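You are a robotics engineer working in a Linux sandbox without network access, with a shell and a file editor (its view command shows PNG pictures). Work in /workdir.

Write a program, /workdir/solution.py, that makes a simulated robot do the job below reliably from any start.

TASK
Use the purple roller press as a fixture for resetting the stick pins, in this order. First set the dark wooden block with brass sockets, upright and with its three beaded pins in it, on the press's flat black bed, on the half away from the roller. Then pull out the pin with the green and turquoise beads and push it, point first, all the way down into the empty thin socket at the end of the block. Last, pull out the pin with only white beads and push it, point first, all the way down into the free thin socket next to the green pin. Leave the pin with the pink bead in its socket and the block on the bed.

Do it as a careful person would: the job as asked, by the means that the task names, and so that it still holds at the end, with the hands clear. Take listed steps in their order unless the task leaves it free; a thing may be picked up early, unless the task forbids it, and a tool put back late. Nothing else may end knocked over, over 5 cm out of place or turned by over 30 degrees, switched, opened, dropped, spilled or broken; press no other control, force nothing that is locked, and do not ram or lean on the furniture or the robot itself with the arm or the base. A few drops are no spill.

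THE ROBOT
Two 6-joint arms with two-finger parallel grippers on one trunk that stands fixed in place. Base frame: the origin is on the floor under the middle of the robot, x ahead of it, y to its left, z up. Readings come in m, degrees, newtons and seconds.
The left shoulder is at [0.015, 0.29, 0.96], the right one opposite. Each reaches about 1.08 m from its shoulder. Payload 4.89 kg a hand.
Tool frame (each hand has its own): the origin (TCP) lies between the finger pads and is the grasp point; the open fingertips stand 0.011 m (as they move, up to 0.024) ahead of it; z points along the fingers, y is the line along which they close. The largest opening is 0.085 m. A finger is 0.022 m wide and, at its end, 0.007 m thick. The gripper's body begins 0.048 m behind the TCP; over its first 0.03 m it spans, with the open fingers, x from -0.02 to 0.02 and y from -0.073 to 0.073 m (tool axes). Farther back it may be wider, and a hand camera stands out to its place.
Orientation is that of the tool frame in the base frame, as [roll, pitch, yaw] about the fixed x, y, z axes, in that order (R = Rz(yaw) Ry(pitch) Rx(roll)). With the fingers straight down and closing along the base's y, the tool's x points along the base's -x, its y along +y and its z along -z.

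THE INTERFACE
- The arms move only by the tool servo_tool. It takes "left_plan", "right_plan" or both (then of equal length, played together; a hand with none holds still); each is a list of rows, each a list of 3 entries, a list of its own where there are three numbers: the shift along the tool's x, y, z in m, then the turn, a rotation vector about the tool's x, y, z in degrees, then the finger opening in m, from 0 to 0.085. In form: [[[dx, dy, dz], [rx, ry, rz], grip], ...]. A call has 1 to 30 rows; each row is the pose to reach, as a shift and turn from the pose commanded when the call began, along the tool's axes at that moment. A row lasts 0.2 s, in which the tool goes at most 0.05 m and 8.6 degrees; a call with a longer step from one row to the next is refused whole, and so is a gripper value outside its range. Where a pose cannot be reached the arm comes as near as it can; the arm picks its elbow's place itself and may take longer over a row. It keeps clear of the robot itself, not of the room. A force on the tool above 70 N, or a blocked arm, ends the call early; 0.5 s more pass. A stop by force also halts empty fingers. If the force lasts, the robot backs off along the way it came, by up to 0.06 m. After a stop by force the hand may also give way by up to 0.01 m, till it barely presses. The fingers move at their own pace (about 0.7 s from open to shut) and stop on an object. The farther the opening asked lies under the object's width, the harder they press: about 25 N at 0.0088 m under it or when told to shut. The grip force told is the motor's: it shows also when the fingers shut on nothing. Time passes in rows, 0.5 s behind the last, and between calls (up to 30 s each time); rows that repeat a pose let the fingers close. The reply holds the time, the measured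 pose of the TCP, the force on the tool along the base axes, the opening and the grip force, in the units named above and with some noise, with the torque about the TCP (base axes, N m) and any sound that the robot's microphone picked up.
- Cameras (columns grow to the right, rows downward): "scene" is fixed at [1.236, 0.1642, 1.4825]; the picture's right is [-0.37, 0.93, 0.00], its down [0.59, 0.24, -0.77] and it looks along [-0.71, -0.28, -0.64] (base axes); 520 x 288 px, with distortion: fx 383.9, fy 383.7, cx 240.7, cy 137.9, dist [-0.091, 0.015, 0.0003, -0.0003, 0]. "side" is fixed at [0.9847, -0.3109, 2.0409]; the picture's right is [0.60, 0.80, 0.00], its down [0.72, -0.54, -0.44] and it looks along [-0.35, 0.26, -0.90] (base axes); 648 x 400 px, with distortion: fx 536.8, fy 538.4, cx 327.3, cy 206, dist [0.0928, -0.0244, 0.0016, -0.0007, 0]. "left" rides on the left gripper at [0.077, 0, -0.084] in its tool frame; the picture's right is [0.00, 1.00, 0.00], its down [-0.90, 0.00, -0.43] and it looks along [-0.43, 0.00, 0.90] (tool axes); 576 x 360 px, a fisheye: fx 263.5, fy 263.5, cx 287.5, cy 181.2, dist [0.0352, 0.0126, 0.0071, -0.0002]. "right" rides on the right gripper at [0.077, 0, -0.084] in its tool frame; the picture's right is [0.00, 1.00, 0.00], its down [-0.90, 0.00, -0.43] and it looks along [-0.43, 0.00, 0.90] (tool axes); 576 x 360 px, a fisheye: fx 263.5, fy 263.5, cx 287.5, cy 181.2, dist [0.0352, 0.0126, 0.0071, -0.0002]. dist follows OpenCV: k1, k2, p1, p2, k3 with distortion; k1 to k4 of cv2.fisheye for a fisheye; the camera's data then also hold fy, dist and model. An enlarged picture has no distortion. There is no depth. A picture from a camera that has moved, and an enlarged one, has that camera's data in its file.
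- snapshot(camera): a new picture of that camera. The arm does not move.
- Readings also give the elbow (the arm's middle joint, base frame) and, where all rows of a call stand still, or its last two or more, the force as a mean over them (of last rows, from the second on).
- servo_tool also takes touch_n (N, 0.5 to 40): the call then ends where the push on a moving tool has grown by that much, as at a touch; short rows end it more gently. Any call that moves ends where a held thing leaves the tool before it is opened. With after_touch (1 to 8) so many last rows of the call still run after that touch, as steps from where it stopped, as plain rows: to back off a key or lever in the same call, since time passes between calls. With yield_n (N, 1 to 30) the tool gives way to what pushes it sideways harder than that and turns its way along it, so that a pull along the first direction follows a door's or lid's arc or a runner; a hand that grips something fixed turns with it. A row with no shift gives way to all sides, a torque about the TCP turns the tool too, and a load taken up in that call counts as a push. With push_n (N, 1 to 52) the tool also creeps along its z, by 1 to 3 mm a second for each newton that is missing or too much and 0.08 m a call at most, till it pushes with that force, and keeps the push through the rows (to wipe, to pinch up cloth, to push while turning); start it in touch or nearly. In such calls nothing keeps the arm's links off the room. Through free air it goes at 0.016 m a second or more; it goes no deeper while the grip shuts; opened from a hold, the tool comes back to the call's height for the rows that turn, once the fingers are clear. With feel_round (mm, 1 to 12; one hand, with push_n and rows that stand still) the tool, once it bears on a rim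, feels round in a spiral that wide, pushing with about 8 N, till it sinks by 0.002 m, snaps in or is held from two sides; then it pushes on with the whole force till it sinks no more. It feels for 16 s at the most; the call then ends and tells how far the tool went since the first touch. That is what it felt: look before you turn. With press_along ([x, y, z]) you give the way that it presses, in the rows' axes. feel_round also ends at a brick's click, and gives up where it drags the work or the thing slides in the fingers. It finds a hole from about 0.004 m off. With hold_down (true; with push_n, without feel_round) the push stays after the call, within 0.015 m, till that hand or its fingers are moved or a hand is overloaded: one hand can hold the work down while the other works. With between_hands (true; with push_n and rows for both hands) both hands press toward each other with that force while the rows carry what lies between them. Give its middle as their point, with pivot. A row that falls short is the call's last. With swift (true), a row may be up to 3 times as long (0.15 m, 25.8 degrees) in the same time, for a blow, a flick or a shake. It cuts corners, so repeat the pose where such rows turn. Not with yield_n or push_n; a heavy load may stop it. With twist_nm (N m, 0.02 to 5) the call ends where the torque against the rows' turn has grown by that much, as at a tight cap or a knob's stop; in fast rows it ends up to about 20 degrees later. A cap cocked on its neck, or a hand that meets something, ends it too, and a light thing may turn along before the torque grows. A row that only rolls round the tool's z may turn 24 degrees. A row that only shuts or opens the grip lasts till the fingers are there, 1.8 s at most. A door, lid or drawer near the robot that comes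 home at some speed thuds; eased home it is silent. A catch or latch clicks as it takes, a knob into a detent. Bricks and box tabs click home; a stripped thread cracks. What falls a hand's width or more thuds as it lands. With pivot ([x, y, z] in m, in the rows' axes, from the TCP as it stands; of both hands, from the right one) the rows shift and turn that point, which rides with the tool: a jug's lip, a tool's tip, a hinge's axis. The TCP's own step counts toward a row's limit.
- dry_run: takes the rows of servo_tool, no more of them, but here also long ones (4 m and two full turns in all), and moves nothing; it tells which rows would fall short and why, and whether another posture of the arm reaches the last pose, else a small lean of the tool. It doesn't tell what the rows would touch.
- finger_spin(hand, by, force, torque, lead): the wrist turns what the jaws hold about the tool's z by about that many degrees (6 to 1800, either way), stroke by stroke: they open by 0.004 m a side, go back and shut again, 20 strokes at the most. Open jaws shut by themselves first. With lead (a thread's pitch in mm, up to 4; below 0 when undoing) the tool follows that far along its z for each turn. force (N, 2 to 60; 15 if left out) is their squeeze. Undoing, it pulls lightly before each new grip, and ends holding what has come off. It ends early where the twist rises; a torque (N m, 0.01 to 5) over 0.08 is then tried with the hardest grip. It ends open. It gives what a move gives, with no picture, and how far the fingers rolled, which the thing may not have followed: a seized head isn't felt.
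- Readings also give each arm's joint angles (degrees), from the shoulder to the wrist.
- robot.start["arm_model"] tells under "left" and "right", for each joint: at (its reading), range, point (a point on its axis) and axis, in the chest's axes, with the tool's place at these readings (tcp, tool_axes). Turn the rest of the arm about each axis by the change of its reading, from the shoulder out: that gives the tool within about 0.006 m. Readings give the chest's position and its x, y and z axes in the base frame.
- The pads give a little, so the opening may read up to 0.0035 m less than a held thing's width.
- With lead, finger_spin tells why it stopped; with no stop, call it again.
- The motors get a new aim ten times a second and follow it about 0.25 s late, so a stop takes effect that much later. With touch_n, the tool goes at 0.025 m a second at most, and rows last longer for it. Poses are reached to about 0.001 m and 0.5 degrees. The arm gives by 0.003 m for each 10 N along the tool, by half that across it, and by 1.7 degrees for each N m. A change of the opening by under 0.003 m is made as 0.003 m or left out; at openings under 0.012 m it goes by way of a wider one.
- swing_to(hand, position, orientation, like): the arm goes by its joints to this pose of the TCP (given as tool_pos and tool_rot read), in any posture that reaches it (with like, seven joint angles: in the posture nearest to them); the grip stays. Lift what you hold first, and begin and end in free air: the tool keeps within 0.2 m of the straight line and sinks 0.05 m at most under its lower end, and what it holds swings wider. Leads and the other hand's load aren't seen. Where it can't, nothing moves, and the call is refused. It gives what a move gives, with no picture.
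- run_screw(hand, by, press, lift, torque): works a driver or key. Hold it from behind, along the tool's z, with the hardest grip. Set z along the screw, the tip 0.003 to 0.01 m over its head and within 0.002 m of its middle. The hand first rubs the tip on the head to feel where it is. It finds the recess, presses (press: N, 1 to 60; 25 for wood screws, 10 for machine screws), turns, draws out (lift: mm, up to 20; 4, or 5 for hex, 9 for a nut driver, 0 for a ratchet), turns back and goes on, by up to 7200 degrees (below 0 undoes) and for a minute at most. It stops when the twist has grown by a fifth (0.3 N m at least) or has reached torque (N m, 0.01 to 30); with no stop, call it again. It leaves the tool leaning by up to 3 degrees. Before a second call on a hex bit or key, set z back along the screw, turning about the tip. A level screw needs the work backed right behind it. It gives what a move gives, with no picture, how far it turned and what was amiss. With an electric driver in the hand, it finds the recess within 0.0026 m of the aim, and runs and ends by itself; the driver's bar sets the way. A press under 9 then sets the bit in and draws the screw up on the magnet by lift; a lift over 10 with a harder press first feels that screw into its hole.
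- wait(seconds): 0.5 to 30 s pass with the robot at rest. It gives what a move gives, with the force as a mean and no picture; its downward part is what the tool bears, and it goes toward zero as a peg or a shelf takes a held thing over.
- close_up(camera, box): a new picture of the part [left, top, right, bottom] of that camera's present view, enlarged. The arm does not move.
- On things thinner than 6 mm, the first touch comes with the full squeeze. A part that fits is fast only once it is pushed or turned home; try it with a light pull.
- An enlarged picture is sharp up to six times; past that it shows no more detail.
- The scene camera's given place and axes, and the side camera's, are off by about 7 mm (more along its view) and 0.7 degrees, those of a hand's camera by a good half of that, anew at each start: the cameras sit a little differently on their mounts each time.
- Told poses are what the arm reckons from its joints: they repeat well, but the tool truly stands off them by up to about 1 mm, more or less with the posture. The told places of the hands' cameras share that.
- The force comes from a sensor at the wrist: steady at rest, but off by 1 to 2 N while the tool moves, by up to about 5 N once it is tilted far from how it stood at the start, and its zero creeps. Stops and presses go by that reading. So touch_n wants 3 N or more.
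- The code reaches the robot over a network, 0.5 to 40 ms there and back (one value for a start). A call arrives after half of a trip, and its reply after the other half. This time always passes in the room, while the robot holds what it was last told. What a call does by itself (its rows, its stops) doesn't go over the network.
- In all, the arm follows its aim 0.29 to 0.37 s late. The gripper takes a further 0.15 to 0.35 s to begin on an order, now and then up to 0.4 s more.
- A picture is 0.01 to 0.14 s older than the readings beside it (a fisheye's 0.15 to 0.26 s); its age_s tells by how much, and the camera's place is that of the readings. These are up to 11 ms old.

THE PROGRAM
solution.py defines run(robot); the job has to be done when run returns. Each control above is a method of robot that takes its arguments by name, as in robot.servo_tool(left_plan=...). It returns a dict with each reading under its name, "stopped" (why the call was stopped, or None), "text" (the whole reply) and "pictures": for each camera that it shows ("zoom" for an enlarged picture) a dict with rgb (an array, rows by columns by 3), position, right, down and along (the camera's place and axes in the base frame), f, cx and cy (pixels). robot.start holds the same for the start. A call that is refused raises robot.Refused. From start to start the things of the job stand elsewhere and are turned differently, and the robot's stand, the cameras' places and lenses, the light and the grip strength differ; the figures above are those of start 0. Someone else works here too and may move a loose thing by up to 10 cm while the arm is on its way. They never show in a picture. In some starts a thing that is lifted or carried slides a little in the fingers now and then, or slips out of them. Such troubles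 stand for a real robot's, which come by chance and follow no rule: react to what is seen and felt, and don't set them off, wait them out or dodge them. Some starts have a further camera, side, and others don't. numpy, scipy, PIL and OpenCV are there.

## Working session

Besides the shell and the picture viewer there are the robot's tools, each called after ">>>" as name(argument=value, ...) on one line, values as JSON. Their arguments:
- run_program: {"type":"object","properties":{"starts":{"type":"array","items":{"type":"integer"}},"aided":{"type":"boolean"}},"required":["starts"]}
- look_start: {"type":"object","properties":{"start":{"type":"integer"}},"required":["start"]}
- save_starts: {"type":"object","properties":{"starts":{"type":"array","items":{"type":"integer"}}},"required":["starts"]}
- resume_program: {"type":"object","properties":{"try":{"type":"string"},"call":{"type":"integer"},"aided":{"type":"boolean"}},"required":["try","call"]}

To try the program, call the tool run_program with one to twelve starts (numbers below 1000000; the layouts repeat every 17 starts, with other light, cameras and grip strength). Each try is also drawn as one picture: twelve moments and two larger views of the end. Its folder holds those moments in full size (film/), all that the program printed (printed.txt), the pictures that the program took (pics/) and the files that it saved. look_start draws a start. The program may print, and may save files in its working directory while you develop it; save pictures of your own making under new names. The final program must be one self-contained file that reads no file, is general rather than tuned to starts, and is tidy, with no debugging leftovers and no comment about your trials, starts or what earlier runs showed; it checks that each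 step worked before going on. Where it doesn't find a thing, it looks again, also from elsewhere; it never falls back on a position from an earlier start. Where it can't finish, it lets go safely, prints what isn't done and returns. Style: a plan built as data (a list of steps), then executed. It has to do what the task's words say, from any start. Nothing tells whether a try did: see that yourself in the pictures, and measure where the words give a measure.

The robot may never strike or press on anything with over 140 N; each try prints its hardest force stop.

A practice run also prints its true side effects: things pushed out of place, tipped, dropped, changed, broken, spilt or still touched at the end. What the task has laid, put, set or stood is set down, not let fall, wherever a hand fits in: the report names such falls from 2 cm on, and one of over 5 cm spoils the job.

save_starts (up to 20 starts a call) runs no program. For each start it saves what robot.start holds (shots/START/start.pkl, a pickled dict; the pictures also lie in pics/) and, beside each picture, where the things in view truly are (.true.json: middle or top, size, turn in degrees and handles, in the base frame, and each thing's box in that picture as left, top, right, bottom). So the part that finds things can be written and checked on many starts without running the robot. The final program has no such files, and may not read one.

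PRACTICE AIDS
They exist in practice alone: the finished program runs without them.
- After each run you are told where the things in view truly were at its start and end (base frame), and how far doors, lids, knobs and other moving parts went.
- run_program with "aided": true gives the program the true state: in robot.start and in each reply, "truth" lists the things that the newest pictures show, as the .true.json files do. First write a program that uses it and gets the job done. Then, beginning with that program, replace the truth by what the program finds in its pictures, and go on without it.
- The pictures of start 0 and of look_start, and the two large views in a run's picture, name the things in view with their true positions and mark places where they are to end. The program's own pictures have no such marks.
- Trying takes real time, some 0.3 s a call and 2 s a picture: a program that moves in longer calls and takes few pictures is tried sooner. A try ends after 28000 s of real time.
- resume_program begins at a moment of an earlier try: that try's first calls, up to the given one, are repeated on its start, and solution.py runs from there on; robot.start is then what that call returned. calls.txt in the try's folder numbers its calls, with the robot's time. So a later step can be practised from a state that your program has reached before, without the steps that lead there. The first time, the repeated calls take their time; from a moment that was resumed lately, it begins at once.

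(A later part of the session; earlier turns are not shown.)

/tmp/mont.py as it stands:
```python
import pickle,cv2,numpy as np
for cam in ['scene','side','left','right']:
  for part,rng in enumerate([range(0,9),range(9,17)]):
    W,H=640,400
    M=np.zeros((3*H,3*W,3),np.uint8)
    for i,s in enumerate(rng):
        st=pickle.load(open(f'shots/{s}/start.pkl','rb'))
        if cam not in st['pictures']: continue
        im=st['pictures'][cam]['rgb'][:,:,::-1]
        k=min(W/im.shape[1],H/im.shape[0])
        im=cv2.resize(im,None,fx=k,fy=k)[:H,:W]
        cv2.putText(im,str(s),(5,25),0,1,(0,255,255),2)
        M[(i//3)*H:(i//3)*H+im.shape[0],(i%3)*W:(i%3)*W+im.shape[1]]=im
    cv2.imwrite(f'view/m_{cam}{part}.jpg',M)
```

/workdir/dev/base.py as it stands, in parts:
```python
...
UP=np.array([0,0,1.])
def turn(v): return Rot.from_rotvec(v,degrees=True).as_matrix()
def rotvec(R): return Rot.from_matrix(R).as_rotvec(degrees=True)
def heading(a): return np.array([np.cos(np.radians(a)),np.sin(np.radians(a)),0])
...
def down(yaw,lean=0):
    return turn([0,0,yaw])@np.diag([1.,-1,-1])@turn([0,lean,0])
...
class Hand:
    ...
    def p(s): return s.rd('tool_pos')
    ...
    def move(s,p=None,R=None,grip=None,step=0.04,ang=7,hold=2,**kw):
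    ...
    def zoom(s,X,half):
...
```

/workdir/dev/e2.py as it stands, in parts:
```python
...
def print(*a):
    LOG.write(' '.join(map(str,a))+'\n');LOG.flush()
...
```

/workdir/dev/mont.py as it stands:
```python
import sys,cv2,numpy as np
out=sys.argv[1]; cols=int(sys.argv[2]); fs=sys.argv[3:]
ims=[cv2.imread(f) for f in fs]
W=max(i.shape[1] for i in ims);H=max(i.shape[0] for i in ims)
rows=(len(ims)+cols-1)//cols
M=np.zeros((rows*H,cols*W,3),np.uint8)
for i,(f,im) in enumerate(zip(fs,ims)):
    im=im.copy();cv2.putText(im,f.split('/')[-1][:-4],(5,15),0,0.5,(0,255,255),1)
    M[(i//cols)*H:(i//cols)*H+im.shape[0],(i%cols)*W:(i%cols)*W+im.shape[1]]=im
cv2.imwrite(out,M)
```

>>> run_program(starts=[1,2,3,4,5,17,18,19], aided=true)

```text
start 1: the program ran to its end; ended at 85 s after 51 calls; force stops 0; side effects: none; picture: runs/005_start1/film.png
truly, at the start (base frame, m): stick pin stand middle [0.782, -0.319, 0.78], turned -151.0 degrees; bed of the roller press top [0.664, 0.137, 0.812], turned -45.0 degrees; beaded stick pin middle [0.777, -0.34, 0.812], turned -151.0 degrees; narrow socket of the pin stand top [0.75, -0.353, 0.774], turned -151.0 degrees; beaded stick pin middle [0.829, -0.311, 0.812], turned -151.0 degrees; narrow socket of the pin stand top [0.776, -0.339, 0.774], turned -151.0 degrees; spray bottle trigger middle [0.441, 0.241, 0.985], turned to -0.0 degrees (shut 0.0, open 20.0); press bed middle [0.672, 0.145, 0.806], slid to 0.0 (shut 0.0, open 0.165); sponge middle [0.495, 0.142, 0.776]; sprung roller yoke middle [0.73, 0.203, 0.853], slid to -0.0 (shut 0.0, open 0.009); press roller middle [0.73, 0.203, 0.832], turned to -0.0 degrees (shut 0.0, open 360.0); press crank middle [0.814, 0.12, 0.833],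 turned to 0.0 degrees (shut 0.0, open 360.0); roller press middle [0.732, 0.202, 0.843], turned -45.0 degrees; spray bottle middle [0.431, 0.276, 0.895], turned 105.0 degrees; beaded stick pin middle [0.803, -0.325, 0.812], turned -151.0 degrees
truly, at the end (base frame, m): stick pin stand middle [0.638, 0.111, 0.832], turned -45.0 degrees; bed of the roller press top [0.664, 0.137, 0.812], turned -45.0 degrees; beaded stick pin middle [0.682, 0.089, 0.864], turned -42.0 degrees; narrow socket of the pin stand top [0.679, 0.09, 0.826], turned -45.0 degrees; beaded stick pin middle [0.66, 0.112, 0.864], turned -41.0 degrees; narrow socket of the pin stand top [0.658, 0.111, 0.826], turned -45.0 degrees; beaded stick pin middle [0.635, 0.131, 0.864], turned -45.0 degrees; press bed middle [0.672, 0.145, 0.806], slid to 0.0 (shut 0.0, open 0.165); sprung roller yoke middle [0.73, 0.203, 0.853], slid to -0.0 (shut 0.0, open 0.009); press roller middle [0.73, 0.203, 0.832], turned to -0.0 degrees (shut 0.0, open 360.0); spray bottle trigger middle [0.441, 0.241, 0.985], turned to -0.0 degrees (shut 0.0, open 20.0); roller press middle [0.732, 0.202, 0.843], turned -45.0 degrees; press crank middle [0.814, 0.12, 0.833], turned to 0.0 degrees (shut 0.0, open 360.0); sponge middle [0.495, 0.142, 0.776]; spray bottle middle [0.431, 0.276, 0.895], turned 105.0 degrees; chain-nose pliers middle [0.579, 0.428, 0.764], turned 37.0 degrees
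truly, parts that move: spray bottle trigger turns from 0 (shut) to 20 (open) degrees: -0 at the start, -0 to -0 on the way, -0 at the end; press bed slides from 0 (shut) to 165 (open) mm: 0 at the start, 0 to 0 on the way, 0 at the end; sprung roller yoke slides from 0 (shut) to 9 (open) mm: -0 at the start, -0 to -0 on the way, -0 at the end; press roller turns from 0 (shut) to 360 (open) degrees: -0 at the start, -0 to -0 on the way, -0 at the end; press crank turns from 0 (shut) to 360 (open) degrees: 0 at the start, 0 to 0 on the way, 0 at the end; pliers arm turns from 0 (shut) to 26 (open) degrees: -0 at the start, -0 to -0 on the way, -0 at the end

start 2: the program ran to its end; ended at 91 s after 52 calls; force stops 0; side effects: none; picture: runs/005_start2/film.png
truly, at the start (base frame, m): stick pin stand middle [0.918, -0.253, 0.78], turned 137.0 degrees; bed of the roller press top [0.664, 0.137, 0.812], turned -45.0 degrees; narrow socket of the pin stand top [0.875, -0.233, 0.774], turned 137.0 degrees; beaded stick pin middle [0.94, -0.295, 0.812], turned 137.0 degrees; narrow socket of the pin stand top [0.897, -0.253, 0.774], turned 137.0 degrees; spray bottle trigger middle [0.441, 0.24, 0.985], turned to -0.0 degrees (shut 0.0, open 20.0); press bed middle [0.672, 0.145, 0.806], slid to 0.0 (shut 0.0, open 0.165); sprung roller yoke middle [0.73, 0.203, 0.853], slid to -0.0 (shut 0.0, open 0.009); press roller middle [0.73, 0.203, 0.832], turned to -0.0 degrees (shut 0.0, open 360.0); sponge middle [0.495, 0.141, 0.776]; roller press middle [0.732, 0.202, 0.843], turned -45.0 degrees; spray bottle middle [0.431, 0.276, 0.895], turned 105.0 degrees; press crank middle [0.814, 0.119, 0.833], turned to 0.0 degrees (shut 0.0, open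 360.0); chain-nose pliers middle [0.579, 0.428, 0.764], turned 37.0 degrees; beaded stick pin middle [0.918, -0.275, 0.812], turned 137.0 degrees; pliers arm middle [0.551, 0.44, 0.764], turned to -0.0 degrees (shut 0.0, open 26.0)
truly, at the end (base frame, m): stick pin stand middle [0.639, 0.112, 0.832], turned -45.0 degrees; bed of the roller press top [0.664, 0.137, 0.812], turned -45.0 degrees; beaded stick pin middle [0.683, 0.091, 0.864], turned -46.0 degrees; narrow socket of the pin stand top [0.681, 0.09, 0.826], turned -45.0 degrees; beaded stick pin middle [0.662, 0.111, 0.864], turned -49.0 degrees; narrow socket of the pin stand top [0.66, 0.111, 0.826], turned -45.0 degrees; beaded stick pin middle [0.64, 0.132, 0.864], turned -44.0 degrees; press bed middle [0.672, 0.145, 0.806], slid to 0.0 (shut 0.0, open 0.165); sprung roller yoke middle [0.73, 0.203, 0.853], slid to -0.0 (shut 0.0, open 0.009); press roller middle [0.73, 0.203, 0.832], turned to -0.0 degrees (shut 0.0, open 360.0); spray bottle trigger middle [0.441, 0.24, 0.985], turned to -0.0 degrees (shut 0.0, open 20.0); roller press middle [0.732, 0.202, 0.843], turned -45.0 degrees; press crank middle [0.814, 0.119, 0.833], turned to 0.0 degrees (shut 0.0, open 360.0); sponge middle [0.495, 0.141, 0.776]; spray bottle middle [0.431, 0.276, 0.895], turned 105.0 degrees; leaf charm middle [0.893, 0.018, 0.765], turned -106.0 degrees
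truly, parts that move: spray bottle trigger turns from 0 (shut) to 20 (open) degrees: -0 at the start, -0 to -0 on the way, -0 at the end; press bed slides from 0 (shut) to 165 (open) mm: 0 at the start, 0 to 0 on the way, 0 at the end; sprung roller yoke slides from 0 (shut) to 9 (open) mm: -0 at the start, -0 to -0 on the way, -0 at the end; press roller turns from 0 (shut) to 360 (open) degrees: -0 at the start, -0 to -0 on the way, -0 at the end; press crank turns from 0 (shut) to 360 (open) degrees: 0 at the start, 0 to 0 on the way, 0 at the end; pliers arm turns from 0 (shut) to 26 (open) degrees: -0 at the start, -0 to -0 on the way, -0 at the end

start 3: the program ran to its end; ended at 81 s after 51 calls; force stops 0; side effects: none; picture: runs/005_start3/film.png
truly, at the start (base frame, m): stick pin stand middle [0.767, -0.121, 0.78], turned -110.0 degrees; bed of the roller press top [0.664, 0.137, 0.812], turned -45.0 degrees; beaded stick pin middle [0.776, -0.141, 0.812], turned -110.0 degrees; narrow socket of the pin stand top [0.765, -0.168, 0.774], turned -110.0 degrees; beaded stick pin middle [0.796, -0.084, 0.812], turned -110.0 degrees; narrow socket of the pin stand top [0.775, -0.14, 0.774], turned -110.0 degrees; spray bottle trigger middle [0.441, 0.241, 0.985], turned to -0.0 degrees (shut 0.0, open 20.0); spray bottle middle [0.431, 0.276, 0.895], turned 105.0 degrees; sprung roller yoke middle [0.73, 0.203, 0.853], slid to -0.0 (shut 0.0, open 0.009); sponge middle [0.495, 0.142, 0.776]; press bed middle [0.672, 0.145, 0.806], slid to 0.0 (shut 0.0, open 0.165); press roller middle [0.73, 0.203, 0.832], turned to -0.0 degrees (shut 0.0, open 360.0); roller press middle [0.732, 0.202, 0.843], turned -45.0 degrees; press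 crank middle [0.814, 0.12, 0.833], turned to 0.0 degrees (shut 0.0, open 360.0); chain-nose pliers middle [0.579, 0.428, 0.764], turned 37.0 degrees; beaded stick pin middle [0.786, -0.112, 0.812], turned -110.0 degrees
truly, at the end (base frame, m): stick pin stand middle [0.638, 0.111, 0.832], turned -45.0 degrees; bed of the roller press top [0.664, 0.137, 0.812], turned -45.0 degrees; beaded stick pin middle [0.682, 0.089, 0.864], turned -45.0 degrees; narrow socket of the pin stand top [0.68, 0.089, 0.826], turned -45.0 degrees; beaded stick pin middle [0.661, 0.111, 0.864], turned -47.0 degrees; narrow socket of the pin stand top [0.659, 0.11, 0.826], turned -45.0 degrees; beaded stick pin middle [0.638, 0.134, 0.864], turned -45.0 degrees; press bed middle [0.672, 0.145, 0.806], slid to 0.0 (shut 0.0, open 0.165); sprung roller yoke middle [0.73, 0.203, 0.853], slid to -0.0 (shut 0.0, open 0.009); press roller middle [0.73, 0.203, 0.832], turned to -0.0 degrees (shut 0.0, open 360.0); spray bottle trigger middle [0.441, 0.241, 0.985], turned to -0.0 degrees (shut 0.0, open 20.0); roller press middle [0.732, 0.202, 0.843], turned -45.0 degrees; press crank middle [0.814, 0.12, 0.833], turned to 0.0 degrees (shut 0.0, open 360.0); sponge middle [0.495, 0.142, 0.776]; spray bottle middle [0.431, 0.276, 0.895], turned 105.0 degrees; leaf charm middle [0.892, 0.019, 0.765], turned -106.0 degrees
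truly, parts that move: spray bottle trigger turns from 0 (shut) to 20 (open) degrees: -0 at the start, -0 to -0 on the way, -0 at the end; sprung roller yoke slides from 0 (shut) to 9 (open) mm: -0 at the start, -0 to -0 on the way, -0 at the end; press bed slides from 0 (shut) to 165 (open) mm: 0 at the start, 0 to 0 on the way, 0 at the end; press roller turns from 0 (shut) to 360 (open) degrees: -0 at the start, -0 to -0 on the way, -0 at the end; press crank turns from 0 (shut) to 360 (open) degrees: 0 at the start, 0 to 0 on the way, 0 at the end; pliers arm turns from 0 (shut) to 26 (open) degrees: -0 at the start, -0 to -0 on the way, -0 at the end

start 4: the program ran to its end; ended at 85 s after 51 calls; force stops 0; side effects: none; picture: runs/005_start4/film.png
truly, at the start (base frame, m): stick pin stand middle [0.709, -0.172, 0.78], turned 76.0 degrees; bed of the roller press top [0.628, 0.102, 0.812], turned -45.0 degrees; beaded stick pin middle [0.697, -0.154, 0.812], turned 76.0 degrees; narrow socket of the pin stand top [0.706, -0.125, 0.774], turned 76.0 degrees; beaded stick pin middle [0.683, -0.212, 0.812], turned 76.0 degrees; narrow socket of the pin stand top [0.699, -0.154, 0.774], turned 76.0 degrees; spray bottle trigger middle [0.405, 0.205, 0.985], turned to -0.0 degrees (shut 0.0, open 20.0); sprung roller yoke middle [0.695, 0.168, 0.853], slid to -0.0 (shut 0.0, open 0.009); press roller middle [0.695, 0.168, 0.832], turned to -0.0 degrees (shut 0.0, open 360.0); press bed middle [0.637, 0.11, 0.806], slid to 0.0 (shut 0.0, open 0.165); roller press middle [0.696, 0.167, 0.843], turned -45.0 degrees; press crank middle [0.779, 0.084, 0.833], turned to 0.0 degrees (shut 0.0, open 360.0); spray bottle middle [0.396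, 0.241, 0.895], turned 105.0 degrees; sponge middle [0.46, 0.106, 0.776]; beaded stick pin middle [0.69, -0.183, 0.812], turned 76.0 degrees; chain-nose pliers middle [0.544, 0.393, 0.764], turned 37.0 degrees
truly, at the end (base frame, m): stick pin stand middle [0.602, 0.076, 0.832], turned -44.0 degrees; bed of the roller press top [0.628, 0.102, 0.812], turned -45.0 degrees; beaded stick pin middle [0.645, 0.055, 0.864], turned -45.0 degrees; narrow socket of the pin stand top [0.644, 0.055, 0.826], turned -44.0 degrees; beaded stick pin middle [0.624, 0.076, 0.864], turned -46.0 degrees; narrow socket of the pin stand top [0.622, 0.076, 0.826], turned -44.0 degrees; beaded stick pin middle [0.602, 0.096, 0.864], turned -43.0 degrees; press bed middle [0.637, 0.11, 0.806], slid to 0.0 (shut 0.0, open 0.165); sprung roller yoke middle [0.695, 0.168, 0.853], slid to -0.0 (shut 0.0, open 0.009); press roller middle [0.695, 0.168, 0.832], turned to -0.0 degrees (shut 0.0, open 360.0); spray bottle trigger middle [0.405, 0.205, 0.985], turned to -0.0 degrees (shut 0.0, open 20.0); roller press middle [0.696, 0.167, 0.843], turned -45.0 degrees; press crank middle [0.779, 0.084, 0.833], turned to 0.0 degrees (shut 0.0, open 360.0); sponge middle [0.46, 0.106, 0.776]; spray bottle middle [0.396, 0.241, 0.895], turned 105.0 degrees; chain-nose pliers middle [0.544, 0.393, 0.764], turned 37.0 degrees
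truly, parts that move: spray bottle trigger turns from 0 (shut) to 20 (open) degrees: -0 at the start, -0 to -0 on the way, -0 at the end; sprung roller yoke slides from 0 (shut) to 9 (open) mm: -0 at the start, -0 to -0 on the way, -0 at the end; press roller turns from 0 (shut) to 360 (open) degrees: -0 at the start, -0 to -0 on the way, -0 at the end; press bed slides from 0 (shut) to 165 (open) mm: 0 at the start, 0 to 0 on the way, 0 at the end; press crank turns from 0 (shut) to 360 (open) degrees: 0 at the start, 0 to 0 on the way, 0 at the end; pliers arm turns from 0 (shut) to 26 (open) degrees: -0 at the start, -0 to -0 on the way, -0 at the end

start 5: the program ran to its end; ended at 81 s after 51 calls; force stops 0; side effects: none; picture: runs/005_start5/film.png
truly, at the start (base frame, m): stick pin stand middle [0.811, -0.255, 0.78], turned -21.0 degrees; bed of the roller press top [0.699, 0.102, 0.812], turned -45.0 degrees; beaded stick pin middle [0.831, -0.246, 0.812], turned -21.0 degrees; narrow socket of the pin stand top [0.858, -0.258, 0.774], turned -21.0 degrees; beaded stick pin middle [0.775, -0.224, 0.812], turned -21.0 degrees; narrow socket of the pin stand top [0.83, -0.247, 0.774], turned -21.0 degrees; spray bottle trigger middle [0.476, 0.205, 0.985], turned to -0.0 degrees (shut 0.0, open 20.0); spray bottle middle [0.467, 0.241, 0.895], turned 105.0 degrees; sponge middle [0.53, 0.106, 0.776]; press bed middle [0.708, 0.11, 0.806], slid to 0.0 (shut 0.0, open 0.165); sprung roller yoke middle [0.766, 0.168, 0.853], slid to -0.0 (shut 0.0, open 0.009); press roller middle [0.766, 0.168, 0.832], turned to -0.0 degrees (shut 0.0, open 360.0); roller press middle [0.767, 0.167, 0.843], turned -45.0 degrees; press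 crank middle [0.849, 0.084, 0.833], turned to 0.0 degrees (shut 0.0, open 360.0); beaded stick pin middle [0.802, -0.235, 0.812], turned -21.0 degrees; chain-nose pliers middle [0.614, 0.393, 0.764], turned 37.0 degrees
truly, at the end (base frame, m): stick pin stand middle [0.674, 0.077, 0.832], turned -45.0 degrees; bed of the roller press top [0.699, 0.102, 0.812], turned -45.0 degrees; beaded stick pin middle [0.718, 0.055, 0.864], turned -47.0 degrees; narrow socket of the pin stand top [0.716, 0.054, 0.826], turned -45.0 degrees; beaded stick pin middle [0.693, 0.075, 0.864], turned -48.0 degrees; narrow socket of the pin stand top [0.695, 0.076, 0.826], turned -45.0 degrees; beaded stick pin middle [0.675, 0.098, 0.864], turned -45.0 degrees; press bed middle [0.708, 0.11, 0.806], slid to -0.0 (shut 0.0, open 0.165); sprung roller yoke middle [0.766, 0.168, 0.853], slid to -0.0 (shut 0.0, open 0.009); press roller middle [0.766, 0.168, 0.832], turned to -0.0 degrees (shut 0.0, open 360.0); spray bottle trigger middle [0.476, 0.205, 0.985], turned to -0.0 degrees (shut 0.0, open 20.0); roller press middle [0.767, 0.167, 0.843], turned -45.0 degrees; press crank middle [0.849, 0.084, 0.833], turned to -0.0 degrees (shut 0.0, open 360.0); sponge middle [0.53, 0.106, 0.776]; spray bottle middle [0.467, 0.241, 0.895], turned 105.0 degrees; chain-nose pliers middle [0.614, 0.393, 0.764], turned 37.0 degrees
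truly, parts that move: spray bottle trigger turns from 0 (shut) to 20 (open) degrees: -0 at the start, -0 to -0 on the way, -0 at the end; press bed slides from 0 (shut) to 165 (open) mm: 0 at the start, 0 to 0 on the way, -0 at the end; sprung roller yoke slides from 0 (shut) to 9 (open) mm: -0 at the start, -0 to -0 on the way, -0 at the end; press roller turns from 0 (shut) to 360 (open) degrees: -0 at the start, -0 to -0 on the way, -0 at the end; press crank turns from 0 (shut) to 360 (open) degrees: 0 at the start, 0 to 0 on the way, -0 at the end; pliers arm turns from 0 (shut) to 26 (open) degrees: -0 at the start, -0 to -0 on the way, -0 at the end

start 17: the program ran to its end; ended at 90 s after 53 calls; force stops 0; side effects: none; picture: runs/005_start17/film.png
truly, at the start (base frame, m): stick pin stand middle [0.691, -0.097, 0.78], turned 169.0 degrees; bed of the roller press top [0.628, 0.172, 0.812], turned -45.0 degrees; beaded stick pin middle [0.673, -0.109, 0.812], turned 170.0 degrees; narrow socket of the pin stand top [0.644, -0.102, 0.774], turned 169.0 degrees; beaded stick pin middle [0.732, -0.12, 0.812], turned 169.0 degrees; narrow socket of the pin stand top [0.674, -0.108, 0.774], turned 169.0 degrees; sprung roller yoke middle [0.695, 0.239, 0.853], slid to -0.0 (shut 0.0, open 0.009); press roller middle [0.695, 0.239, 0.832], turned to -0.0 degrees (shut 0.0, open 360.0); roller press middle [0.696, 0.237, 0.843], turned -45.0 degrees; press crank middle [0.779, 0.155, 0.833], turned to 0.0 degrees (shut 0.0, open 360.0); press bed middle [0.637, 0.181, 0.806], slid to 0.0 (shut 0.0, open 0.165); spray bottle trigger middle [0.405, 0.276, 0.985], turned to -0.0 degrees (shut 0.0, open 20.0); sponge middle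 [0.46, 0.177, 0.776]; spray bottle middle [0.396, 0.311, 0.895], turned 105.0 degrees; leaf charm middle [0.857, 0.054, 0.765], turned -106.0 degrees; chain-nose pliers middle [0.544, 0.463, 0.764], turned 37.0 degrees
truly, at the end (base frame, m): stick pin stand middle [0.602, 0.146, 0.832], turned -45.0 degrees; bed of the roller press top [0.628, 0.172, 0.812], turned -45.0 degrees; beaded stick pin middle [0.646, 0.124, 0.864], turned -59.0 degrees; narrow socket of the pin stand top [0.644, 0.124, 0.826], turned -45.0 degrees; beaded stick pin middle [0.625, 0.145, 0.864], turned -46.0 degrees; narrow socket of the pin stand top [0.623, 0.145, 0.826], turned -45.0 degrees; beaded stick pin middle [0.602, 0.168, 0.864], turned -45.0 degrees; press bed middle [0.637, 0.181, 0.806], slid to 0.0 (shut 0.0, open 0.165); sprung roller yoke middle [0.695, 0.239, 0.853], slid to -0.0 (shut 0.0, open 0.009); press roller middle [0.695, 0.239, 0.832], turned to -0.0 degrees (shut 0.0, open 360.0); spray bottle trigger middle [0.405, 0.276, 0.985], turned to -0.0 degrees (shut 0.0, open 20.0); roller press middle [0.696, 0.237, 0.843], turned -45.0 degrees; press crank middle [0.779, 0.155, 0.833], turned to 0.0 degrees (shut 0.0, open 360.0); sponge middle [0.46, 0.177, 0.776]; spray bottle middle [0.396, 0.311, 0.895], turned 105.0 degrees; chain-nose pliers middle [0.544, 0.463, 0.764], turned 37.0 degrees
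truly, parts that move: sprung roller yoke slides from 0 (shut) to 9 (open) mm: -0 at the start, -0 to -0 on the way, -0 at the end; press roller turns from 0 (shut) to 360 (open) degrees: -0 at the start, -0 to -0 on the way, -0 at the end; press crank turns from 0 (shut) to 360 (open) degrees: 0 at the start, 0 to 0 on the way, 0 at the end; press bed slides from 0 (shut) to 165 (open) mm: 0 at the start, 0 to 0 on the way, 0 at the end; spray bottle trigger turns from 0 (shut) to 20 (open) degrees: -0 at the start, -0 to -0 on the way, -0 at the end; pliers arm turns from 0 (shut) to 26 (open) degrees: -0 at the start, -0 to -0 on the way, -0 at the end

start 18: the program ran to its end; ended at 89 s after 51 calls; force stops 0; side effects: none; picture: runs/005_start18/film.png
truly, at the start (base frame, m): stick pin stand middle [0.782, -0.319, 0.78], turned -151.0 degrees; bed of the roller press top [0.664, 0.137, 0.812], turned -45.0 degrees; beaded stick pin middle [0.777, -0.34, 0.812], turned -151.0 degrees; narrow socket of the pin stand top [0.75, -0.353, 0.774], turned -151.0 degrees; beaded stick pin middle [0.829, -0.311, 0.812], turned -151.0 degrees; narrow socket of the pin stand top [0.776, -0.339, 0.774], turned -151.0 degrees; spray bottle trigger middle [0.441, 0.241, 0.985], turned to -0.0 degrees (shut 0.0, open 20.0); press bed middle [0.672, 0.145, 0.806], slid to 0.0 (shut 0.0, open 0.165); sponge middle [0.495, 0.142, 0.776]; sprung roller yoke middle [0.73, 0.203, 0.853], slid to -0.0 (shut 0.0, open 0.009); press roller middle [0.73, 0.203, 0.832], turned to -0.0 degrees (shut 0.0, open 360.0); roller press middle [0.732, 0.202, 0.843], turned -45.0 degrees; press crank middle [0.814, 0.12, 0.833], turned to 0.0 degrees (shut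 0.0, open 360.0); spray bottle middle [0.431, 0.276, 0.895], turned 105.0 degrees; beaded stick pin middle [0.803, -0.325, 0.812], turned -151.0 degrees; leaf charm middle [0.892, 0.019, 0.765], turned -106.0 degrees
truly, at the end (base frame, m): stick pin stand middle [0.64, 0.111, 0.832], turned -45.0 degrees; bed of the roller press top [0.664, 0.137, 0.812], turned -45.0 degrees; beaded stick pin middle [0.683, 0.09, 0.864], turned -46.0 degrees; narrow socket of the pin stand top [0.681, 0.089, 0.826], turned -45.0 degrees; beaded stick pin middle [0.662, 0.111, 0.864], turned -46.0 degrees; narrow socket of the pin stand top [0.66, 0.111, 0.826], turned -45.0 degrees; beaded stick pin middle [0.639, 0.134, 0.864], turned -45.0 degrees; press bed middle [0.672, 0.145, 0.806], slid to -0.0 (shut 0.0, open 0.165); sprung roller yoke middle [0.73, 0.203, 0.853], slid to -0.0 (shut 0.0, open 0.009); press roller middle [0.73, 0.203, 0.832], turned to -0.0 degrees (shut 0.0, open 360.0); spray bottle trigger middle [0.441, 0.241, 0.985], turned to -0.0 degrees (shut 0.0, open 20.0); roller press middle [0.732, 0.202, 0.843], turned -45.0 degrees; press crank middle [0.814, 0.12, 0.833], turned to -0.0 degrees (shut 0.0, open 360.0); sponge middle [0.495, 0.142, 0.776]; spray bottle middle [0.431, 0.276, 0.895], turned 105.0 degrees; leaf charm middle [0.892, 0.019, 0.765], turned -106.0 degrees
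truly, parts that move: spray bottle trigger turns from 0 (shut) to 20 (open) degrees: -0 at the start, -0 to -0 on the way, -0 at the end; press bed slides from 0 (shut) to 165 (open) mm: 0 at the start, 0 to 0 on the way, -0 at the end; sprung roller yoke slides from 0 (shut) to 9 (open) mm: -0 at the start, -0 to -0 on the way, -0 at the end; press roller turns from 0 (shut) to 360 (open) degrees: -0 at the start, -0 to -0 on the way, -0 at the end; press crank turns from 0 (shut) to 360 (open) degrees: 0 at the start, 0 to 0 on the way, -0 at the end; pliers arm turns from 0 (shut) to 26 (open) degrees: -0 at the start, -0 to -0 on the way, -0 at the end

start 19: the program ran to its end; ended at 90 s after 52 calls; force stops 0; side effects: none; picture: runs/005_start19/film.png
truly, at the start (base frame, m): stick pin stand middle [0.918, -0.253, 0.78], turned 137.0 degrees; bed of the roller press top [0.664, 0.137, 0.812], turned -45.0 degrees; beaded stick pin middle [0.896, -0.254, 0.812], turned 137.0 degrees; narrow socket of the pin stand top [0.875, -0.233, 0.774], turned 137.0 degrees; beaded stick pin middle [0.94, -0.295, 0.812], turned 137.0 degrees; narrow socket of the pin stand top [0.897, -0.253, 0.774], turned 137.0 degrees; spray bottle trigger middle [0.441, 0.24, 0.985], turned to -0.0 degrees (shut 0.0, open 20.0); press bed middle [0.672, 0.145, 0.806], slid to 0.0 (shut 0.0, open 0.165); sponge middle [0.495, 0.141, 0.776]; sprung roller yoke middle [0.73, 0.203, 0.853], slid to -0.0 (shut 0.0, open 0.009); press roller middle [0.73, 0.203, 0.832], turned to -0.0 degrees (shut 0.0, open 360.0); spray bottle middle [0.431, 0.276, 0.895], turned 105.0 degrees; roller press middle [0.732, 0.202, 0.843], turned -45.0 degrees; press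 crank middle [0.814, 0.119, 0.833], turned to 0.0 degrees (shut 0.0, open 360.0); rubber stamp middle [0.884, -0.318, 0.774], turned -45.0 degrees; beaded stick pin middle [0.918, -0.275, 0.812], turned 137.0 degrees
truly, at the end (base frame, m): stick pin stand middle [0.639, 0.112, 0.832], turned -45.0 degrees; bed of the roller press top [0.664, 0.137, 0.812], turned -45.0 degrees; beaded stick pin middle [0.682, 0.09, 0.864], turned -47.0 degrees; narrow socket of the pin stand top [0.68, 0.09, 0.826], turned -45.0 degrees; beaded stick pin middle [0.661, 0.111, 0.864], turned -48.0 degrees; narrow socket of the pin stand top [0.659, 0.111, 0.826], turned -45.0 degrees; beaded stick pin middle [0.638, 0.134, 0.864], turned -45.0 degrees; press bed middle [0.672, 0.145, 0.806], slid to 0.0 (shut 0.0, open 0.165); sprung roller yoke middle [0.73, 0.203, 0.853], slid to -0.0 (shut 0.0, open 0.009); press roller middle [0.73, 0.203, 0.832], turned to -0.0 degrees (shut 0.0, open 360.0); spray bottle trigger middle [0.441, 0.24, 0.985], turned to -0.0 degrees (shut 0.0, open 20.0); roller press middle [0.732, 0.202, 0.843], turned -45.0 degrees; press crank middle [0.814, 0.119, 0.833], turned to 0.0 degrees (shut 0.0, open 360.0); sponge middle [0.495, 0.141, 0.776]; spray bottle middle [0.431, 0.276, 0.895], turned 105.0 degrees; leaf charm middle [0.893, 0.018, 0.765], turned -106.0 degrees
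truly, parts that move: spray bottle trigger turns from 0 (shut) to 20 (open) degrees: -0 at the start, -0 to -0 on the way, -0 at the end; press bed slides from 0 (shut) to 165 (open) mm: 0 at the start, 0 to 0 on the way, 0 at the end; sprung roller yoke slides from 0 (shut) to 9 (open) mm: -0 at the start, -0 to -0 on the way, -0 at the end; press roller turns from 0 (shut) to 360 (open) degrees: -0 at the start, -0 to -0 on the way, -0 at the end; press crank turns from 0 (shut) to 360 (open) degrees: 0 at the start, 0 to 0 on the way, 0 at the end; pliers arm turns from 0 (shut) to 26 (open) degrees: -0 at the start, -0 to -0 on the way, -0 at the end
```

```bash
cd /workdir; cat > /tmp/a.py <<'E'
import re,glob,ast
for f in sorted(glob.glob('runs/00[45]_*/log.txt')):
    o=[]
    for l in open(f):
        if l.startswith('##'):
            tag=l[2:l.index('[')].strip(); d=ast.literal_eval(l[l.index('['):])
            if tag: o.append(tag[:7]+':'+'/'.join(str(t[3]) for t in d[:3]))
        elif 'heard' in l: o.append('HEARD'+l[l.index('heard'):][:30])
        elif 'stopped' in l: o.append('S')
    gaps=sorted(set(re.findall(r'gap (0.00\d+) (\d+)',open(f).read())))
    print(f[9:-8],' '.join(o),gaps[0],gaps[-1])
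E
python3 /tmp/a.py; grep -h stopped runs/005_start1/log.txt | head -1 | cut -c150-500; python3 dev/mont.py view/a.jpg 4 $(for s in 1 2 3 4 5 17 18 19; do ls runs/005_start$s/pics/*zoom.png | sed -n '12p'; done)
```

```text
start0 above:0/3/3 gripped:0/3/4 lifted:0/3/4 staged:0/4/4 turned:4/9/9 over be:4/9/9 S placed:0/5/5 pin gri:0/1/5 pin ove:0/1/5 S pin in:0/1/5 done:0/4/5 pin gri:0/4/1 pin ove:0/4/1 S pin in:0/4/1 done:0/4/1 ('0.0084', '24') ('0.0087', '25')
start1 above:0/3/3 gripped:0/5/3 lifted:0/5/3 staged:0/5/3 turned:0/6/5 over be:5/8/10 S placed:0/4/5 pin gri:0/2/5 pin ove:0/1/5 S pin in:0/1/5 done:0/5/5 pin gri:0/5/3 pin ove:0/5/3 S pin in:0/5/3 done:0/5/3 ('0.0091', '41') ('0.0091', '42')
start17 above:0/3/3 gripped:0/4/3 lifted:0/4/3 staged:0/4/3 turned:0/5/5 over be:0/5/6 S placed:0/5/5 pin gri:0/4/5 pin ove:0/4/5 S pin in:0/4/5 done:0/5/5 pin gri:0/5/4 pin ove:0/5/4 S pin in:0/5/4 done:0/5/5 ('0.0084', '38') ('0.0091', '39')
start18 above:0/3/3 gripped:0/3/3 lifted:0/3/3 staged:0/3/3 turned:0/3/5 over be:0/3/5 S placed:0/3/5 pin gri:0/3/5 pin ove:0/3/5 S pin in:0/3/5 done:0/4/5 pin gri:0/4/2 pin ove:0/4/2 S pin in:0/4/2 done:0/4/5 ('0.0092', '27') ('0.0092', '28')
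start19 above:0/3/3 gripped:0/3/3 lifted:0/3/3 staged:0/3/3 turned:0/3/5 over be:0/3/5 S placed:0/3/5 pin gri:0/1/5 pin ove:0/1/5 S pin in:0/1/5 done:0/4/5 pin gri:0/4/5 pin ove:0/4/5 S pin in:1/5/5 done:0/5/5 ('0.0087', '35') ('0.0092', '36')
start2 above:0/3/3 gripped:0/3/3 lifted:0/3/3 staged:0/3/3 turned:0/5/5 over be:0/4/5 S placed:0/4/5 pin gri:0/4/5 pin ove:0/4/5 S pin in:0/4/5 done:0/4/5 pin gri:0/4/5 pin ove:0/5/5 S pin in:0/5/3 done:0/5/5 ('0.0087', '32') ('0.0092', '32')
start3 above:0/3/3 gripped:0/3/3 lifted:0/4/3 staged:0/4/3 turned:0/5/5 over be:0/5/5 S placed:0/5/5 pin gri:0/4/5 pin ove:0/4/5 S pin in:0/4/5 done:0/4/5 pin gri:0/4/2 pin ove:0/4/2 S pin in:0/4/2 done:0/4/5 ('0.0089', '32') ('0.0092', '33')
start4 above:0/3/3 gripped:0/2/3 lifted:0/3/3 staged:0/3/3 turned:1/4/5 over be:2/7/6 S placed:0/5/4 pin gri:0/2/4 pin ove:0/2/4 S pin in:0/2/4 done:0/3/4 pin gri:0/3/3 pin ove:0/3/3 S pin in:0/3/4 done:0/3/4 ('0.0088', '38') ('0.0091', '39')
start5 above:0/3/3 gripped:0/4/3 lifted:0/4/3 staged:2/5/7 turned:2/6/7 over be:2/5/7 S placed:0/4/5 pin gri:0/4/5 pin ove:0/3/5 S pin in:0/4/5 done:0/5/5 pin gri:0/5/2 pin ove:0/5/2 S pin in:0/5/2 done:0/5/4 ('0.0088', '20') ('0.0092', '21')
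ce on the tool changed by as much as was asked; the commanded pose now lies on the row's line, as far along as the tool got ["stopped in row 6 (right hand): the force on the tool changed by as much as was asked; the commanded pose now lies on the row's line, as far along as the tool got"]
```

View /workdir/view/a.jpg

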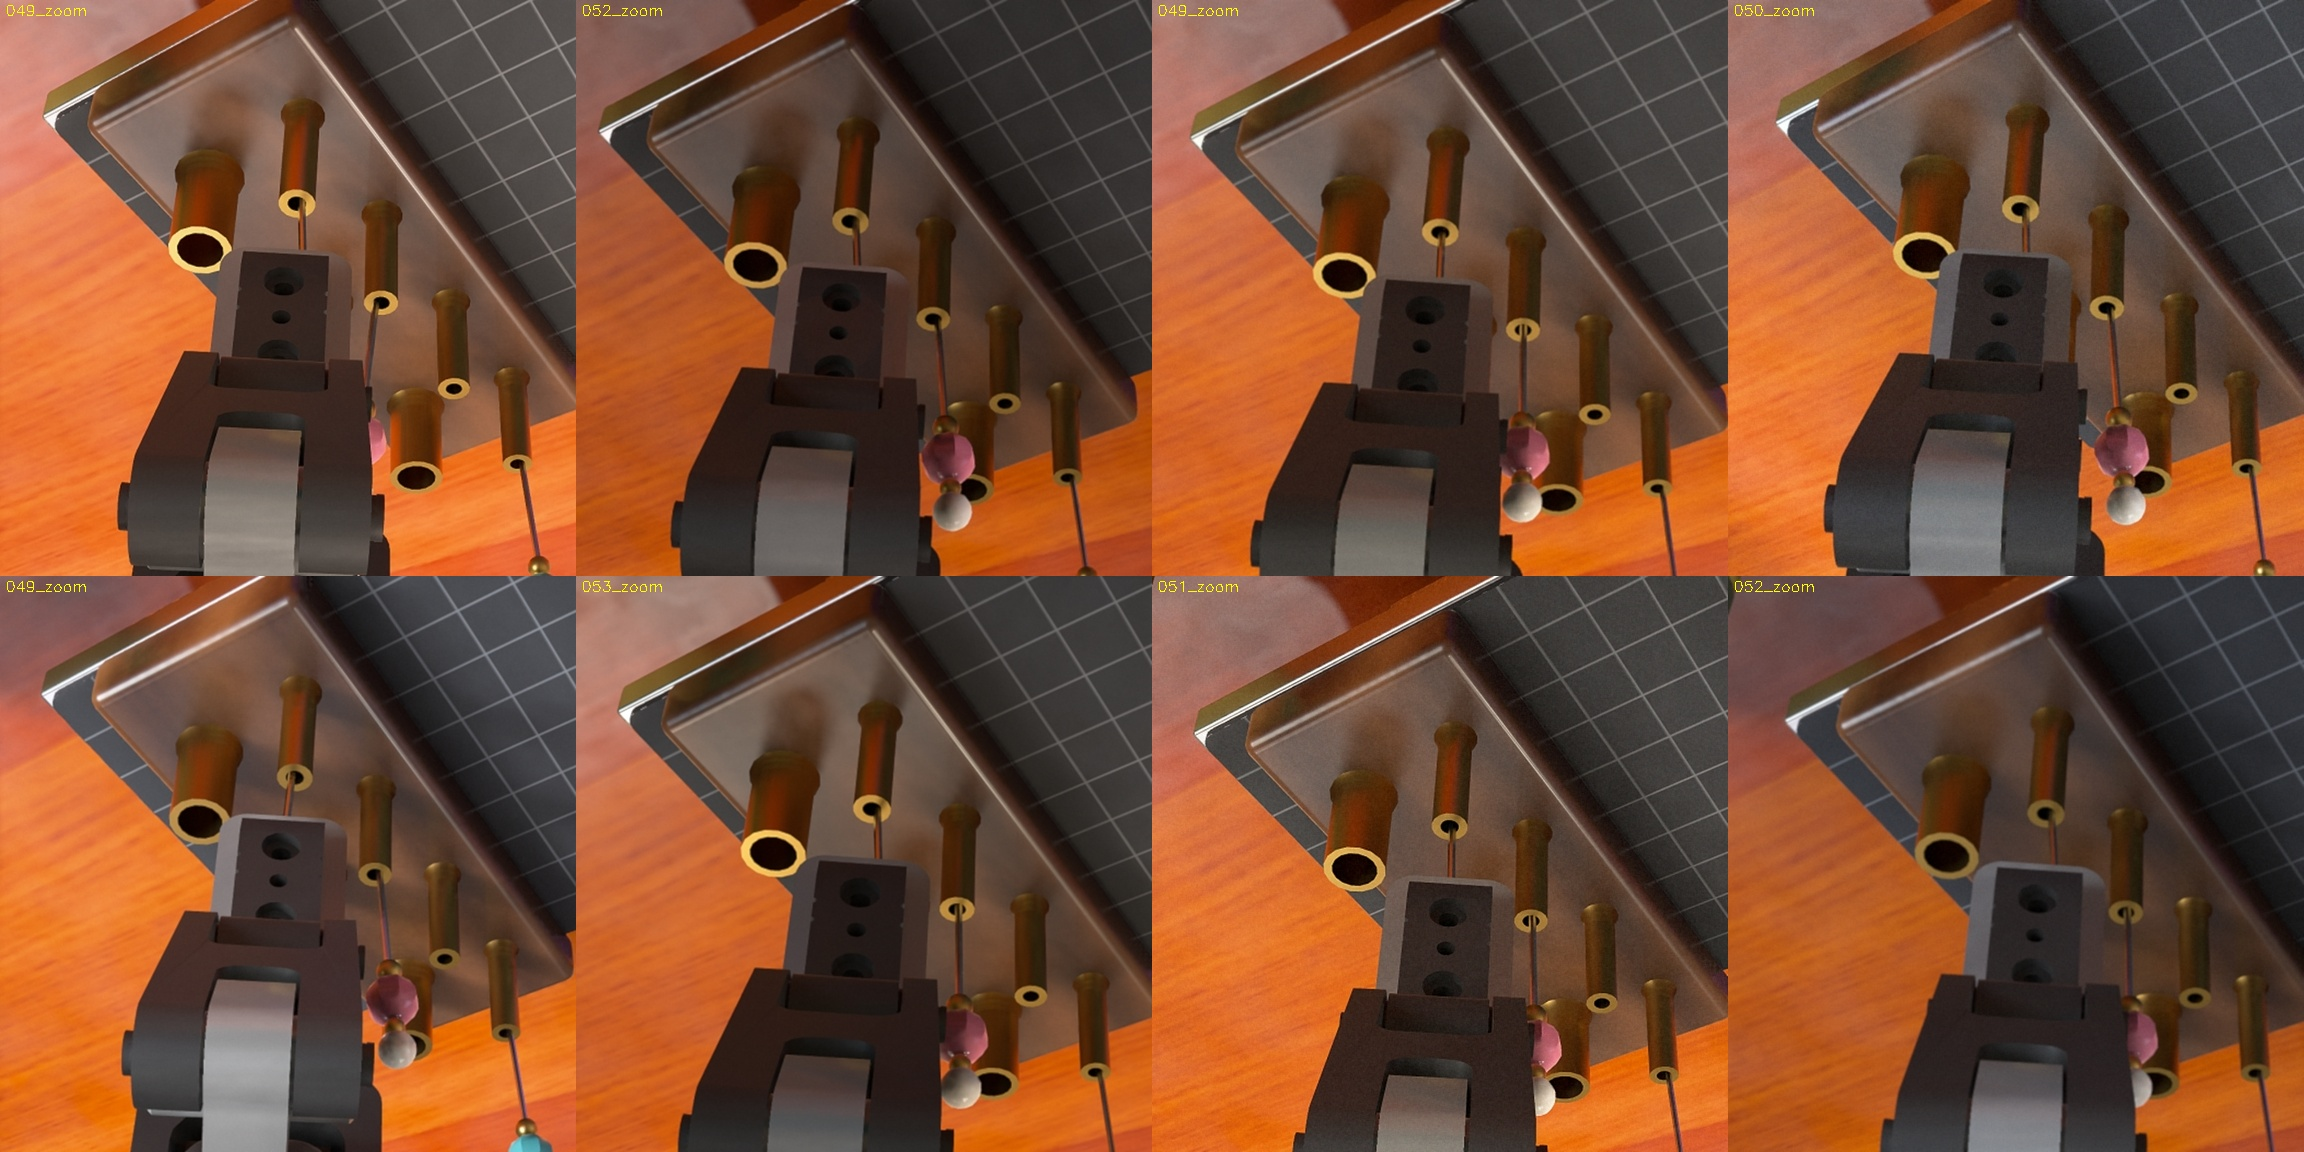

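```bash
cd /workdir; cat > dev/e3.py <<'E'
LOG=open('log.txt','w')
def print(*a):
    LOG.write(' '.join(map(str,a))+'\n');LOG.flush()
def show(*a): pass
def get(r,n): return [t for t in r['truth'] if t['name']==n]
def run(robot):
    H=Hand(robot,'right');L=Hand(robot,'left')
    bed=get(robot.start,'bed of the roller press')[0]
    goal=np.array(bed['top'])+0.034*heading(225)
    out=[]
    L.move([L.p[0],L.p[1],1.12]); out.append(robot.snapshot(camera='left'))
    H.move([0.74,-0.2,1.1]); out.append(robot.snapshot(camera='right'))
    L.move([goal[0]-0.05,goal[1]+0.25,1.12],down(110,-25)); out.append(L.zoom(goal,0.16))
    st=get(robot.start,'stick pin stand')[0]; c=np.array(st['centre'])+0.02*UP
    out.append(H.zoom(c,0.1))
    def look(X,yaw,lean,dist,half=0.075):
        R=down(yaw,lean); d=R@turn([0,-14,0])@UP
        H.move(X-dist*d-R@[0.077,0,-0.084],R); out.append(H.zoom(X,half))
    look(c,180,0,0.2);look(c,110,15,0.2);look(c,180,-25,0.2);look(c,250,-20,0.2);look(c,290,20,0.2);look(c,250,0,0.3)
    look(goal,225,0,0.3,0.15)
    H.move(goal+0.13*UP,down(190),grip=0.0,hold=4)
    p0=H.p;R0=H.R;cmd=np.zeros(3)
    rng=np.random.default_rng(0)
    seq=[[0,0,0]]*3+[[0.0005,0,0]]*4+[[-0.0005,0,0]]*4+[[0,0.0005,0]]*4+[[0,-0.0005,0]]*4+[[0,0,0.004]]*4+[[0,0,-0.016],[0,0,0.016],[0,0,-0.016],[0.02,0.02,0],[-0.02,-0.02,0],[0,0,0.002],[0,0,0.014]]
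    for d in seq:
        H.last=robot.servo_tool(right_plan=[[d,[0,0,0],0.0]]*3); cmd+=d
        print(d,np.round(1000*(R0.T@(H.p-p0)-cmd),2),np.round(rotvec(R0.T@H.R),2))
    print(robot.dry_run(right_plan=[[[0,0,0.01],[0,0,0],0.0],[[-0.6,0,0.01],[0,0,0],0.0]]))
    print(robot.dry_run(right_plan=[[[0,0,0.01],[0,0,0],0.0]])['text'])
    pickle.dump(out,open('out.pkl','wb'))
E
cat dev/base.py dev/e3.py > solution.py
```

```text
(no output)
```

>>> run_program(starts=[3], aided=true)

```text
start 3: the program ran to its end; ended at 66 s after 54 calls; force stops 0; side effects: none; picture: runs/006_start3/film.png
truly, at the start (base frame, m): stick pin stand middle [0.767, -0.121, 0.78], turned -110.0 degrees; bed of the roller press top [0.664, 0.137, 0.812], turned -45.0 degrees; beaded stick pin middle [0.776, -0.141, 0.812], turned -110.0 degrees; narrow socket of the pin stand top [0.765, -0.168, 0.774], turned -110.0 degrees; beaded stick pin middle [0.796, -0.084, 0.812], turned -110.0 degrees; narrow socket of the pin stand top [0.775, -0.14, 0.774], turned -110.0 degrees; spray bottle trigger middle [0.441, 0.241, 0.985], turned to -0.0 degrees (shut 0.0, open 20.0); spray bottle middle [0.431, 0.276, 0.895], turned 105.0 degrees; sprung roller yoke middle [0.73, 0.203, 0.853], slid to -0.0 (shut 0.0, open 0.009); sponge middle [0.495, 0.142, 0.776]; press bed middle [0.672, 0.145, 0.806], slid to 0.0 (shut 0.0, open 0.165); press roller middle [0.73, 0.203, 0.832], turned to -0.0 degrees (shut 0.0, open 360.0); roller press middle [0.732, 0.202, 0.843], turned -45.0 degrees; press crank middle [0.814, 0.12, 0.833], turned to 0.0 degrees (shut 0.0, open 360.0); chain-nose pliers middle [0.579, 0.428, 0.764], turned 37.0 degrees; beaded stick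 pin middle [0.786, -0.112, 0.812], turned -110.0 degrees
truly, at the end (base frame, m): stick pin stand middle [0.767, -0.121, 0.78], turned -110.0 degrees; bed of the roller press top [0.664, 0.137, 0.812], turned -45.0 degrees; beaded stick pin middle [0.776, -0.141, 0.812], turned -110.0 degrees; narrow socket of the pin stand top [0.765, -0.168, 0.774], turned -110.0 degrees; beaded stick pin middle [0.796, -0.084, 0.812], turned -110.0 degrees; narrow socket of the pin stand top [0.775, -0.14, 0.774], turned -110.0 degrees; press bed middle [0.672, 0.145, 0.806], slid to 0.0 (shut 0.0, open 0.165); sprung roller yoke middle [0.73, 0.203, 0.853], slid to -0.0 (shut 0.0, open 0.009); press roller middle [0.73, 0.203, 0.832], turned to -0.0 degrees (shut 0.0, open 360.0); roller press middle [0.732, 0.202, 0.843], turned -45.0 degrees; press crank middle [0.814, 0.12, 0.833], turned to 0.0 degrees (shut 0.0, open 360.0); sponge middle [0.495, 0.142, 0.776]; spray bottle trigger middle [0.441, 0.241, 0.985], turned to -0.0 degrees (shut 0.0, open 20.0); spray bottle middle [0.431, 0.276, 0.895], turned 105.0 degrees; beaded stick pin middle [0.786, -0.112, 0.812], turned -110.0 degrees; leaf charm middle [0.892, 0.019, 0.765], turned -106.0 degrees
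truly, parts that move: spray bottle trigger turns from 0 (shut) to 20 (open) degrees: -0 at the start, -0 to -0 on the way, -0 at the end; sprung roller yoke slides from 0 (shut) to 9 (open) mm: -0 at the start, -0 to -0 on the way, -0 at the end; press bed slides from 0 (shut) to 165 (open) mm: 0 at the start, 0 to 0 on the way, 0 at the end; press roller turns from 0 (shut) to 360 (open) degrees: -0 at the start, -0 to -0 on the way, -0 at the end; press crank turns from 0 (shut) to 360 (open) degrees: 0 at the start, 0 to 0 on the way, 0 at the end; pliers arm turns from 0 (shut) to 26 (open) degrees: -0 at the start, -0 to -0 on the way, -0 at the end
```

```bash
cd /workdir; tail -n +12 runs/006_start3/log.txt | cut -c1-600; python3 dev/mont.py view/a.jpg 4 $(ls runs/006_start3/pics/*.png | grep -v 000_); python3 -c "
import cv2;a=cv2.imread('/workdir/view/a.jpg');cv2.imwrite('/workdir/view/a.jpg',cv2.resize(a,None,fx=.7,fy=.7,interpolation=cv2.INTER_AREA))"
```

```text
[0, 0, 0] [-0.  -0.   0.1] [0. 0. 0.]
[0, 0, 0] [-0.  -0.   0.1] [0. 0. 0.]
[0, 0, 0] [-0.  -0.   0.1] [0. 0. 0.]
[0.0005, 0, 0] [1.29 0.21 0.21] [0. 0. 0.]
[0.0005, 0, 0] [0.79 0.21 0.21] [0. 0. 0.]
[0.0005, 0, 0] [0.19 0.2  0.21] [0. 0. 0.]
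[0.0005, 0, 0] [ 0.32 -0.5   0.31] [0. 0. 0.]
[-0.0005, 0, 0] [ 0.82 -0.5   0.31] [0. 0. 0.]
[-0.0005, 0, 0] [0.67 0.3  0.21] [0. 0. 0.]
[-0.0005, 0, 0] [1.19 0.2  0.21] [0. 0. 0.]
[-0.0005, 0, 0] [0.18 0.13 0.1 ] [0. 0. 0.]
[0, 0.0005, 0] [ 0.18 -0.37  0.1 ] [0. 0. 0.]
[0, 0.0005, 0] [1.03 0.09 0.  ] [0. 0. 0.]
[0, 0.0005, 0] [0.21 0.16 0.2 ] [0. 0. 0.]
[0, 0.0005, 0] [ 0.21 -0.34  0.2 ] [0. 0. 0.]
[0, -0.0005, 0] [0.21 0.16 0.2 ] [0. 0. 0.]
[0, -0.0005, 0] [ 0.94 -0.02  0.1 ] [0. 0. 0.]
[0, -0.0005, 0] [0.94 0.48 0.1 ] [0. 0. 0.]
[0, -0.0005, 0] [0.3  0.05 0.1 ] [0. 0. 0.]
[0, 0, 0.004] [0.44 0.28 0.2 ] [0. 0. 0.]
[0, 0, 0.004] [0.3  0.46 0.2 ] [-0.1 -0.  -0. ]
[0, 0, 0.004] [0.24 0.15 0.3 ] [0. 0. 0.]
[0, 0, 0.004] [0.48 0.4  0.4 ] [0. 0. 0.]
[0, 0, -0.016] [0.62 0.52 0.  ] [-0.1 -0.  -0. ]
[0, 0, 0.016] [ 0.48  0.4  -0.2 ] [0. 0. 0.]
[0, 0, -0.016] [0.85 0.35 0.  ] [0. 0. 0.]
[0.02, 0.02, 0] [ 0.33  0.03 -0.23] [0. 0. 0.]
[-0.02, -0.02, 0] [0.39 0.07 0.2 ] [-0.1 -0.  -0. ]
[0, 0, 0.002] [0.48 0.09 0.4 ] [0. 0. 0.]
[0, 0, 0.014] [ 0.58  0.42 -0.2 ] [0. 0. 0.]
{'stopped': None, 'text': 'right hand would fall short: row 2 (row 2: joint 3 at its end (1 is at the shoulder); short by 0.465 m and 0.0 degrees; no clear posture reaches the last pose from here)', 'right hand would fall short': 'row 2 (row 2: joint 3 at its end (1 is at the shoulder); short by 0.465 m and 0.0 degrees; no clear posture reaches the last pose from here)', 'truth': [{'name': 'stick pin stand', 'centre': [0.767, -0.121, 0.78], 'size': [0.13, 0.052, 0.04], 'yaw': -110.0, 'tilt': 0, 'foot_top_z': [0.76, 0.8]}, {'name': 'bed of the roller press', 'top': [0.664, 0.137, 0.812], 'size'
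every row is in reach
```

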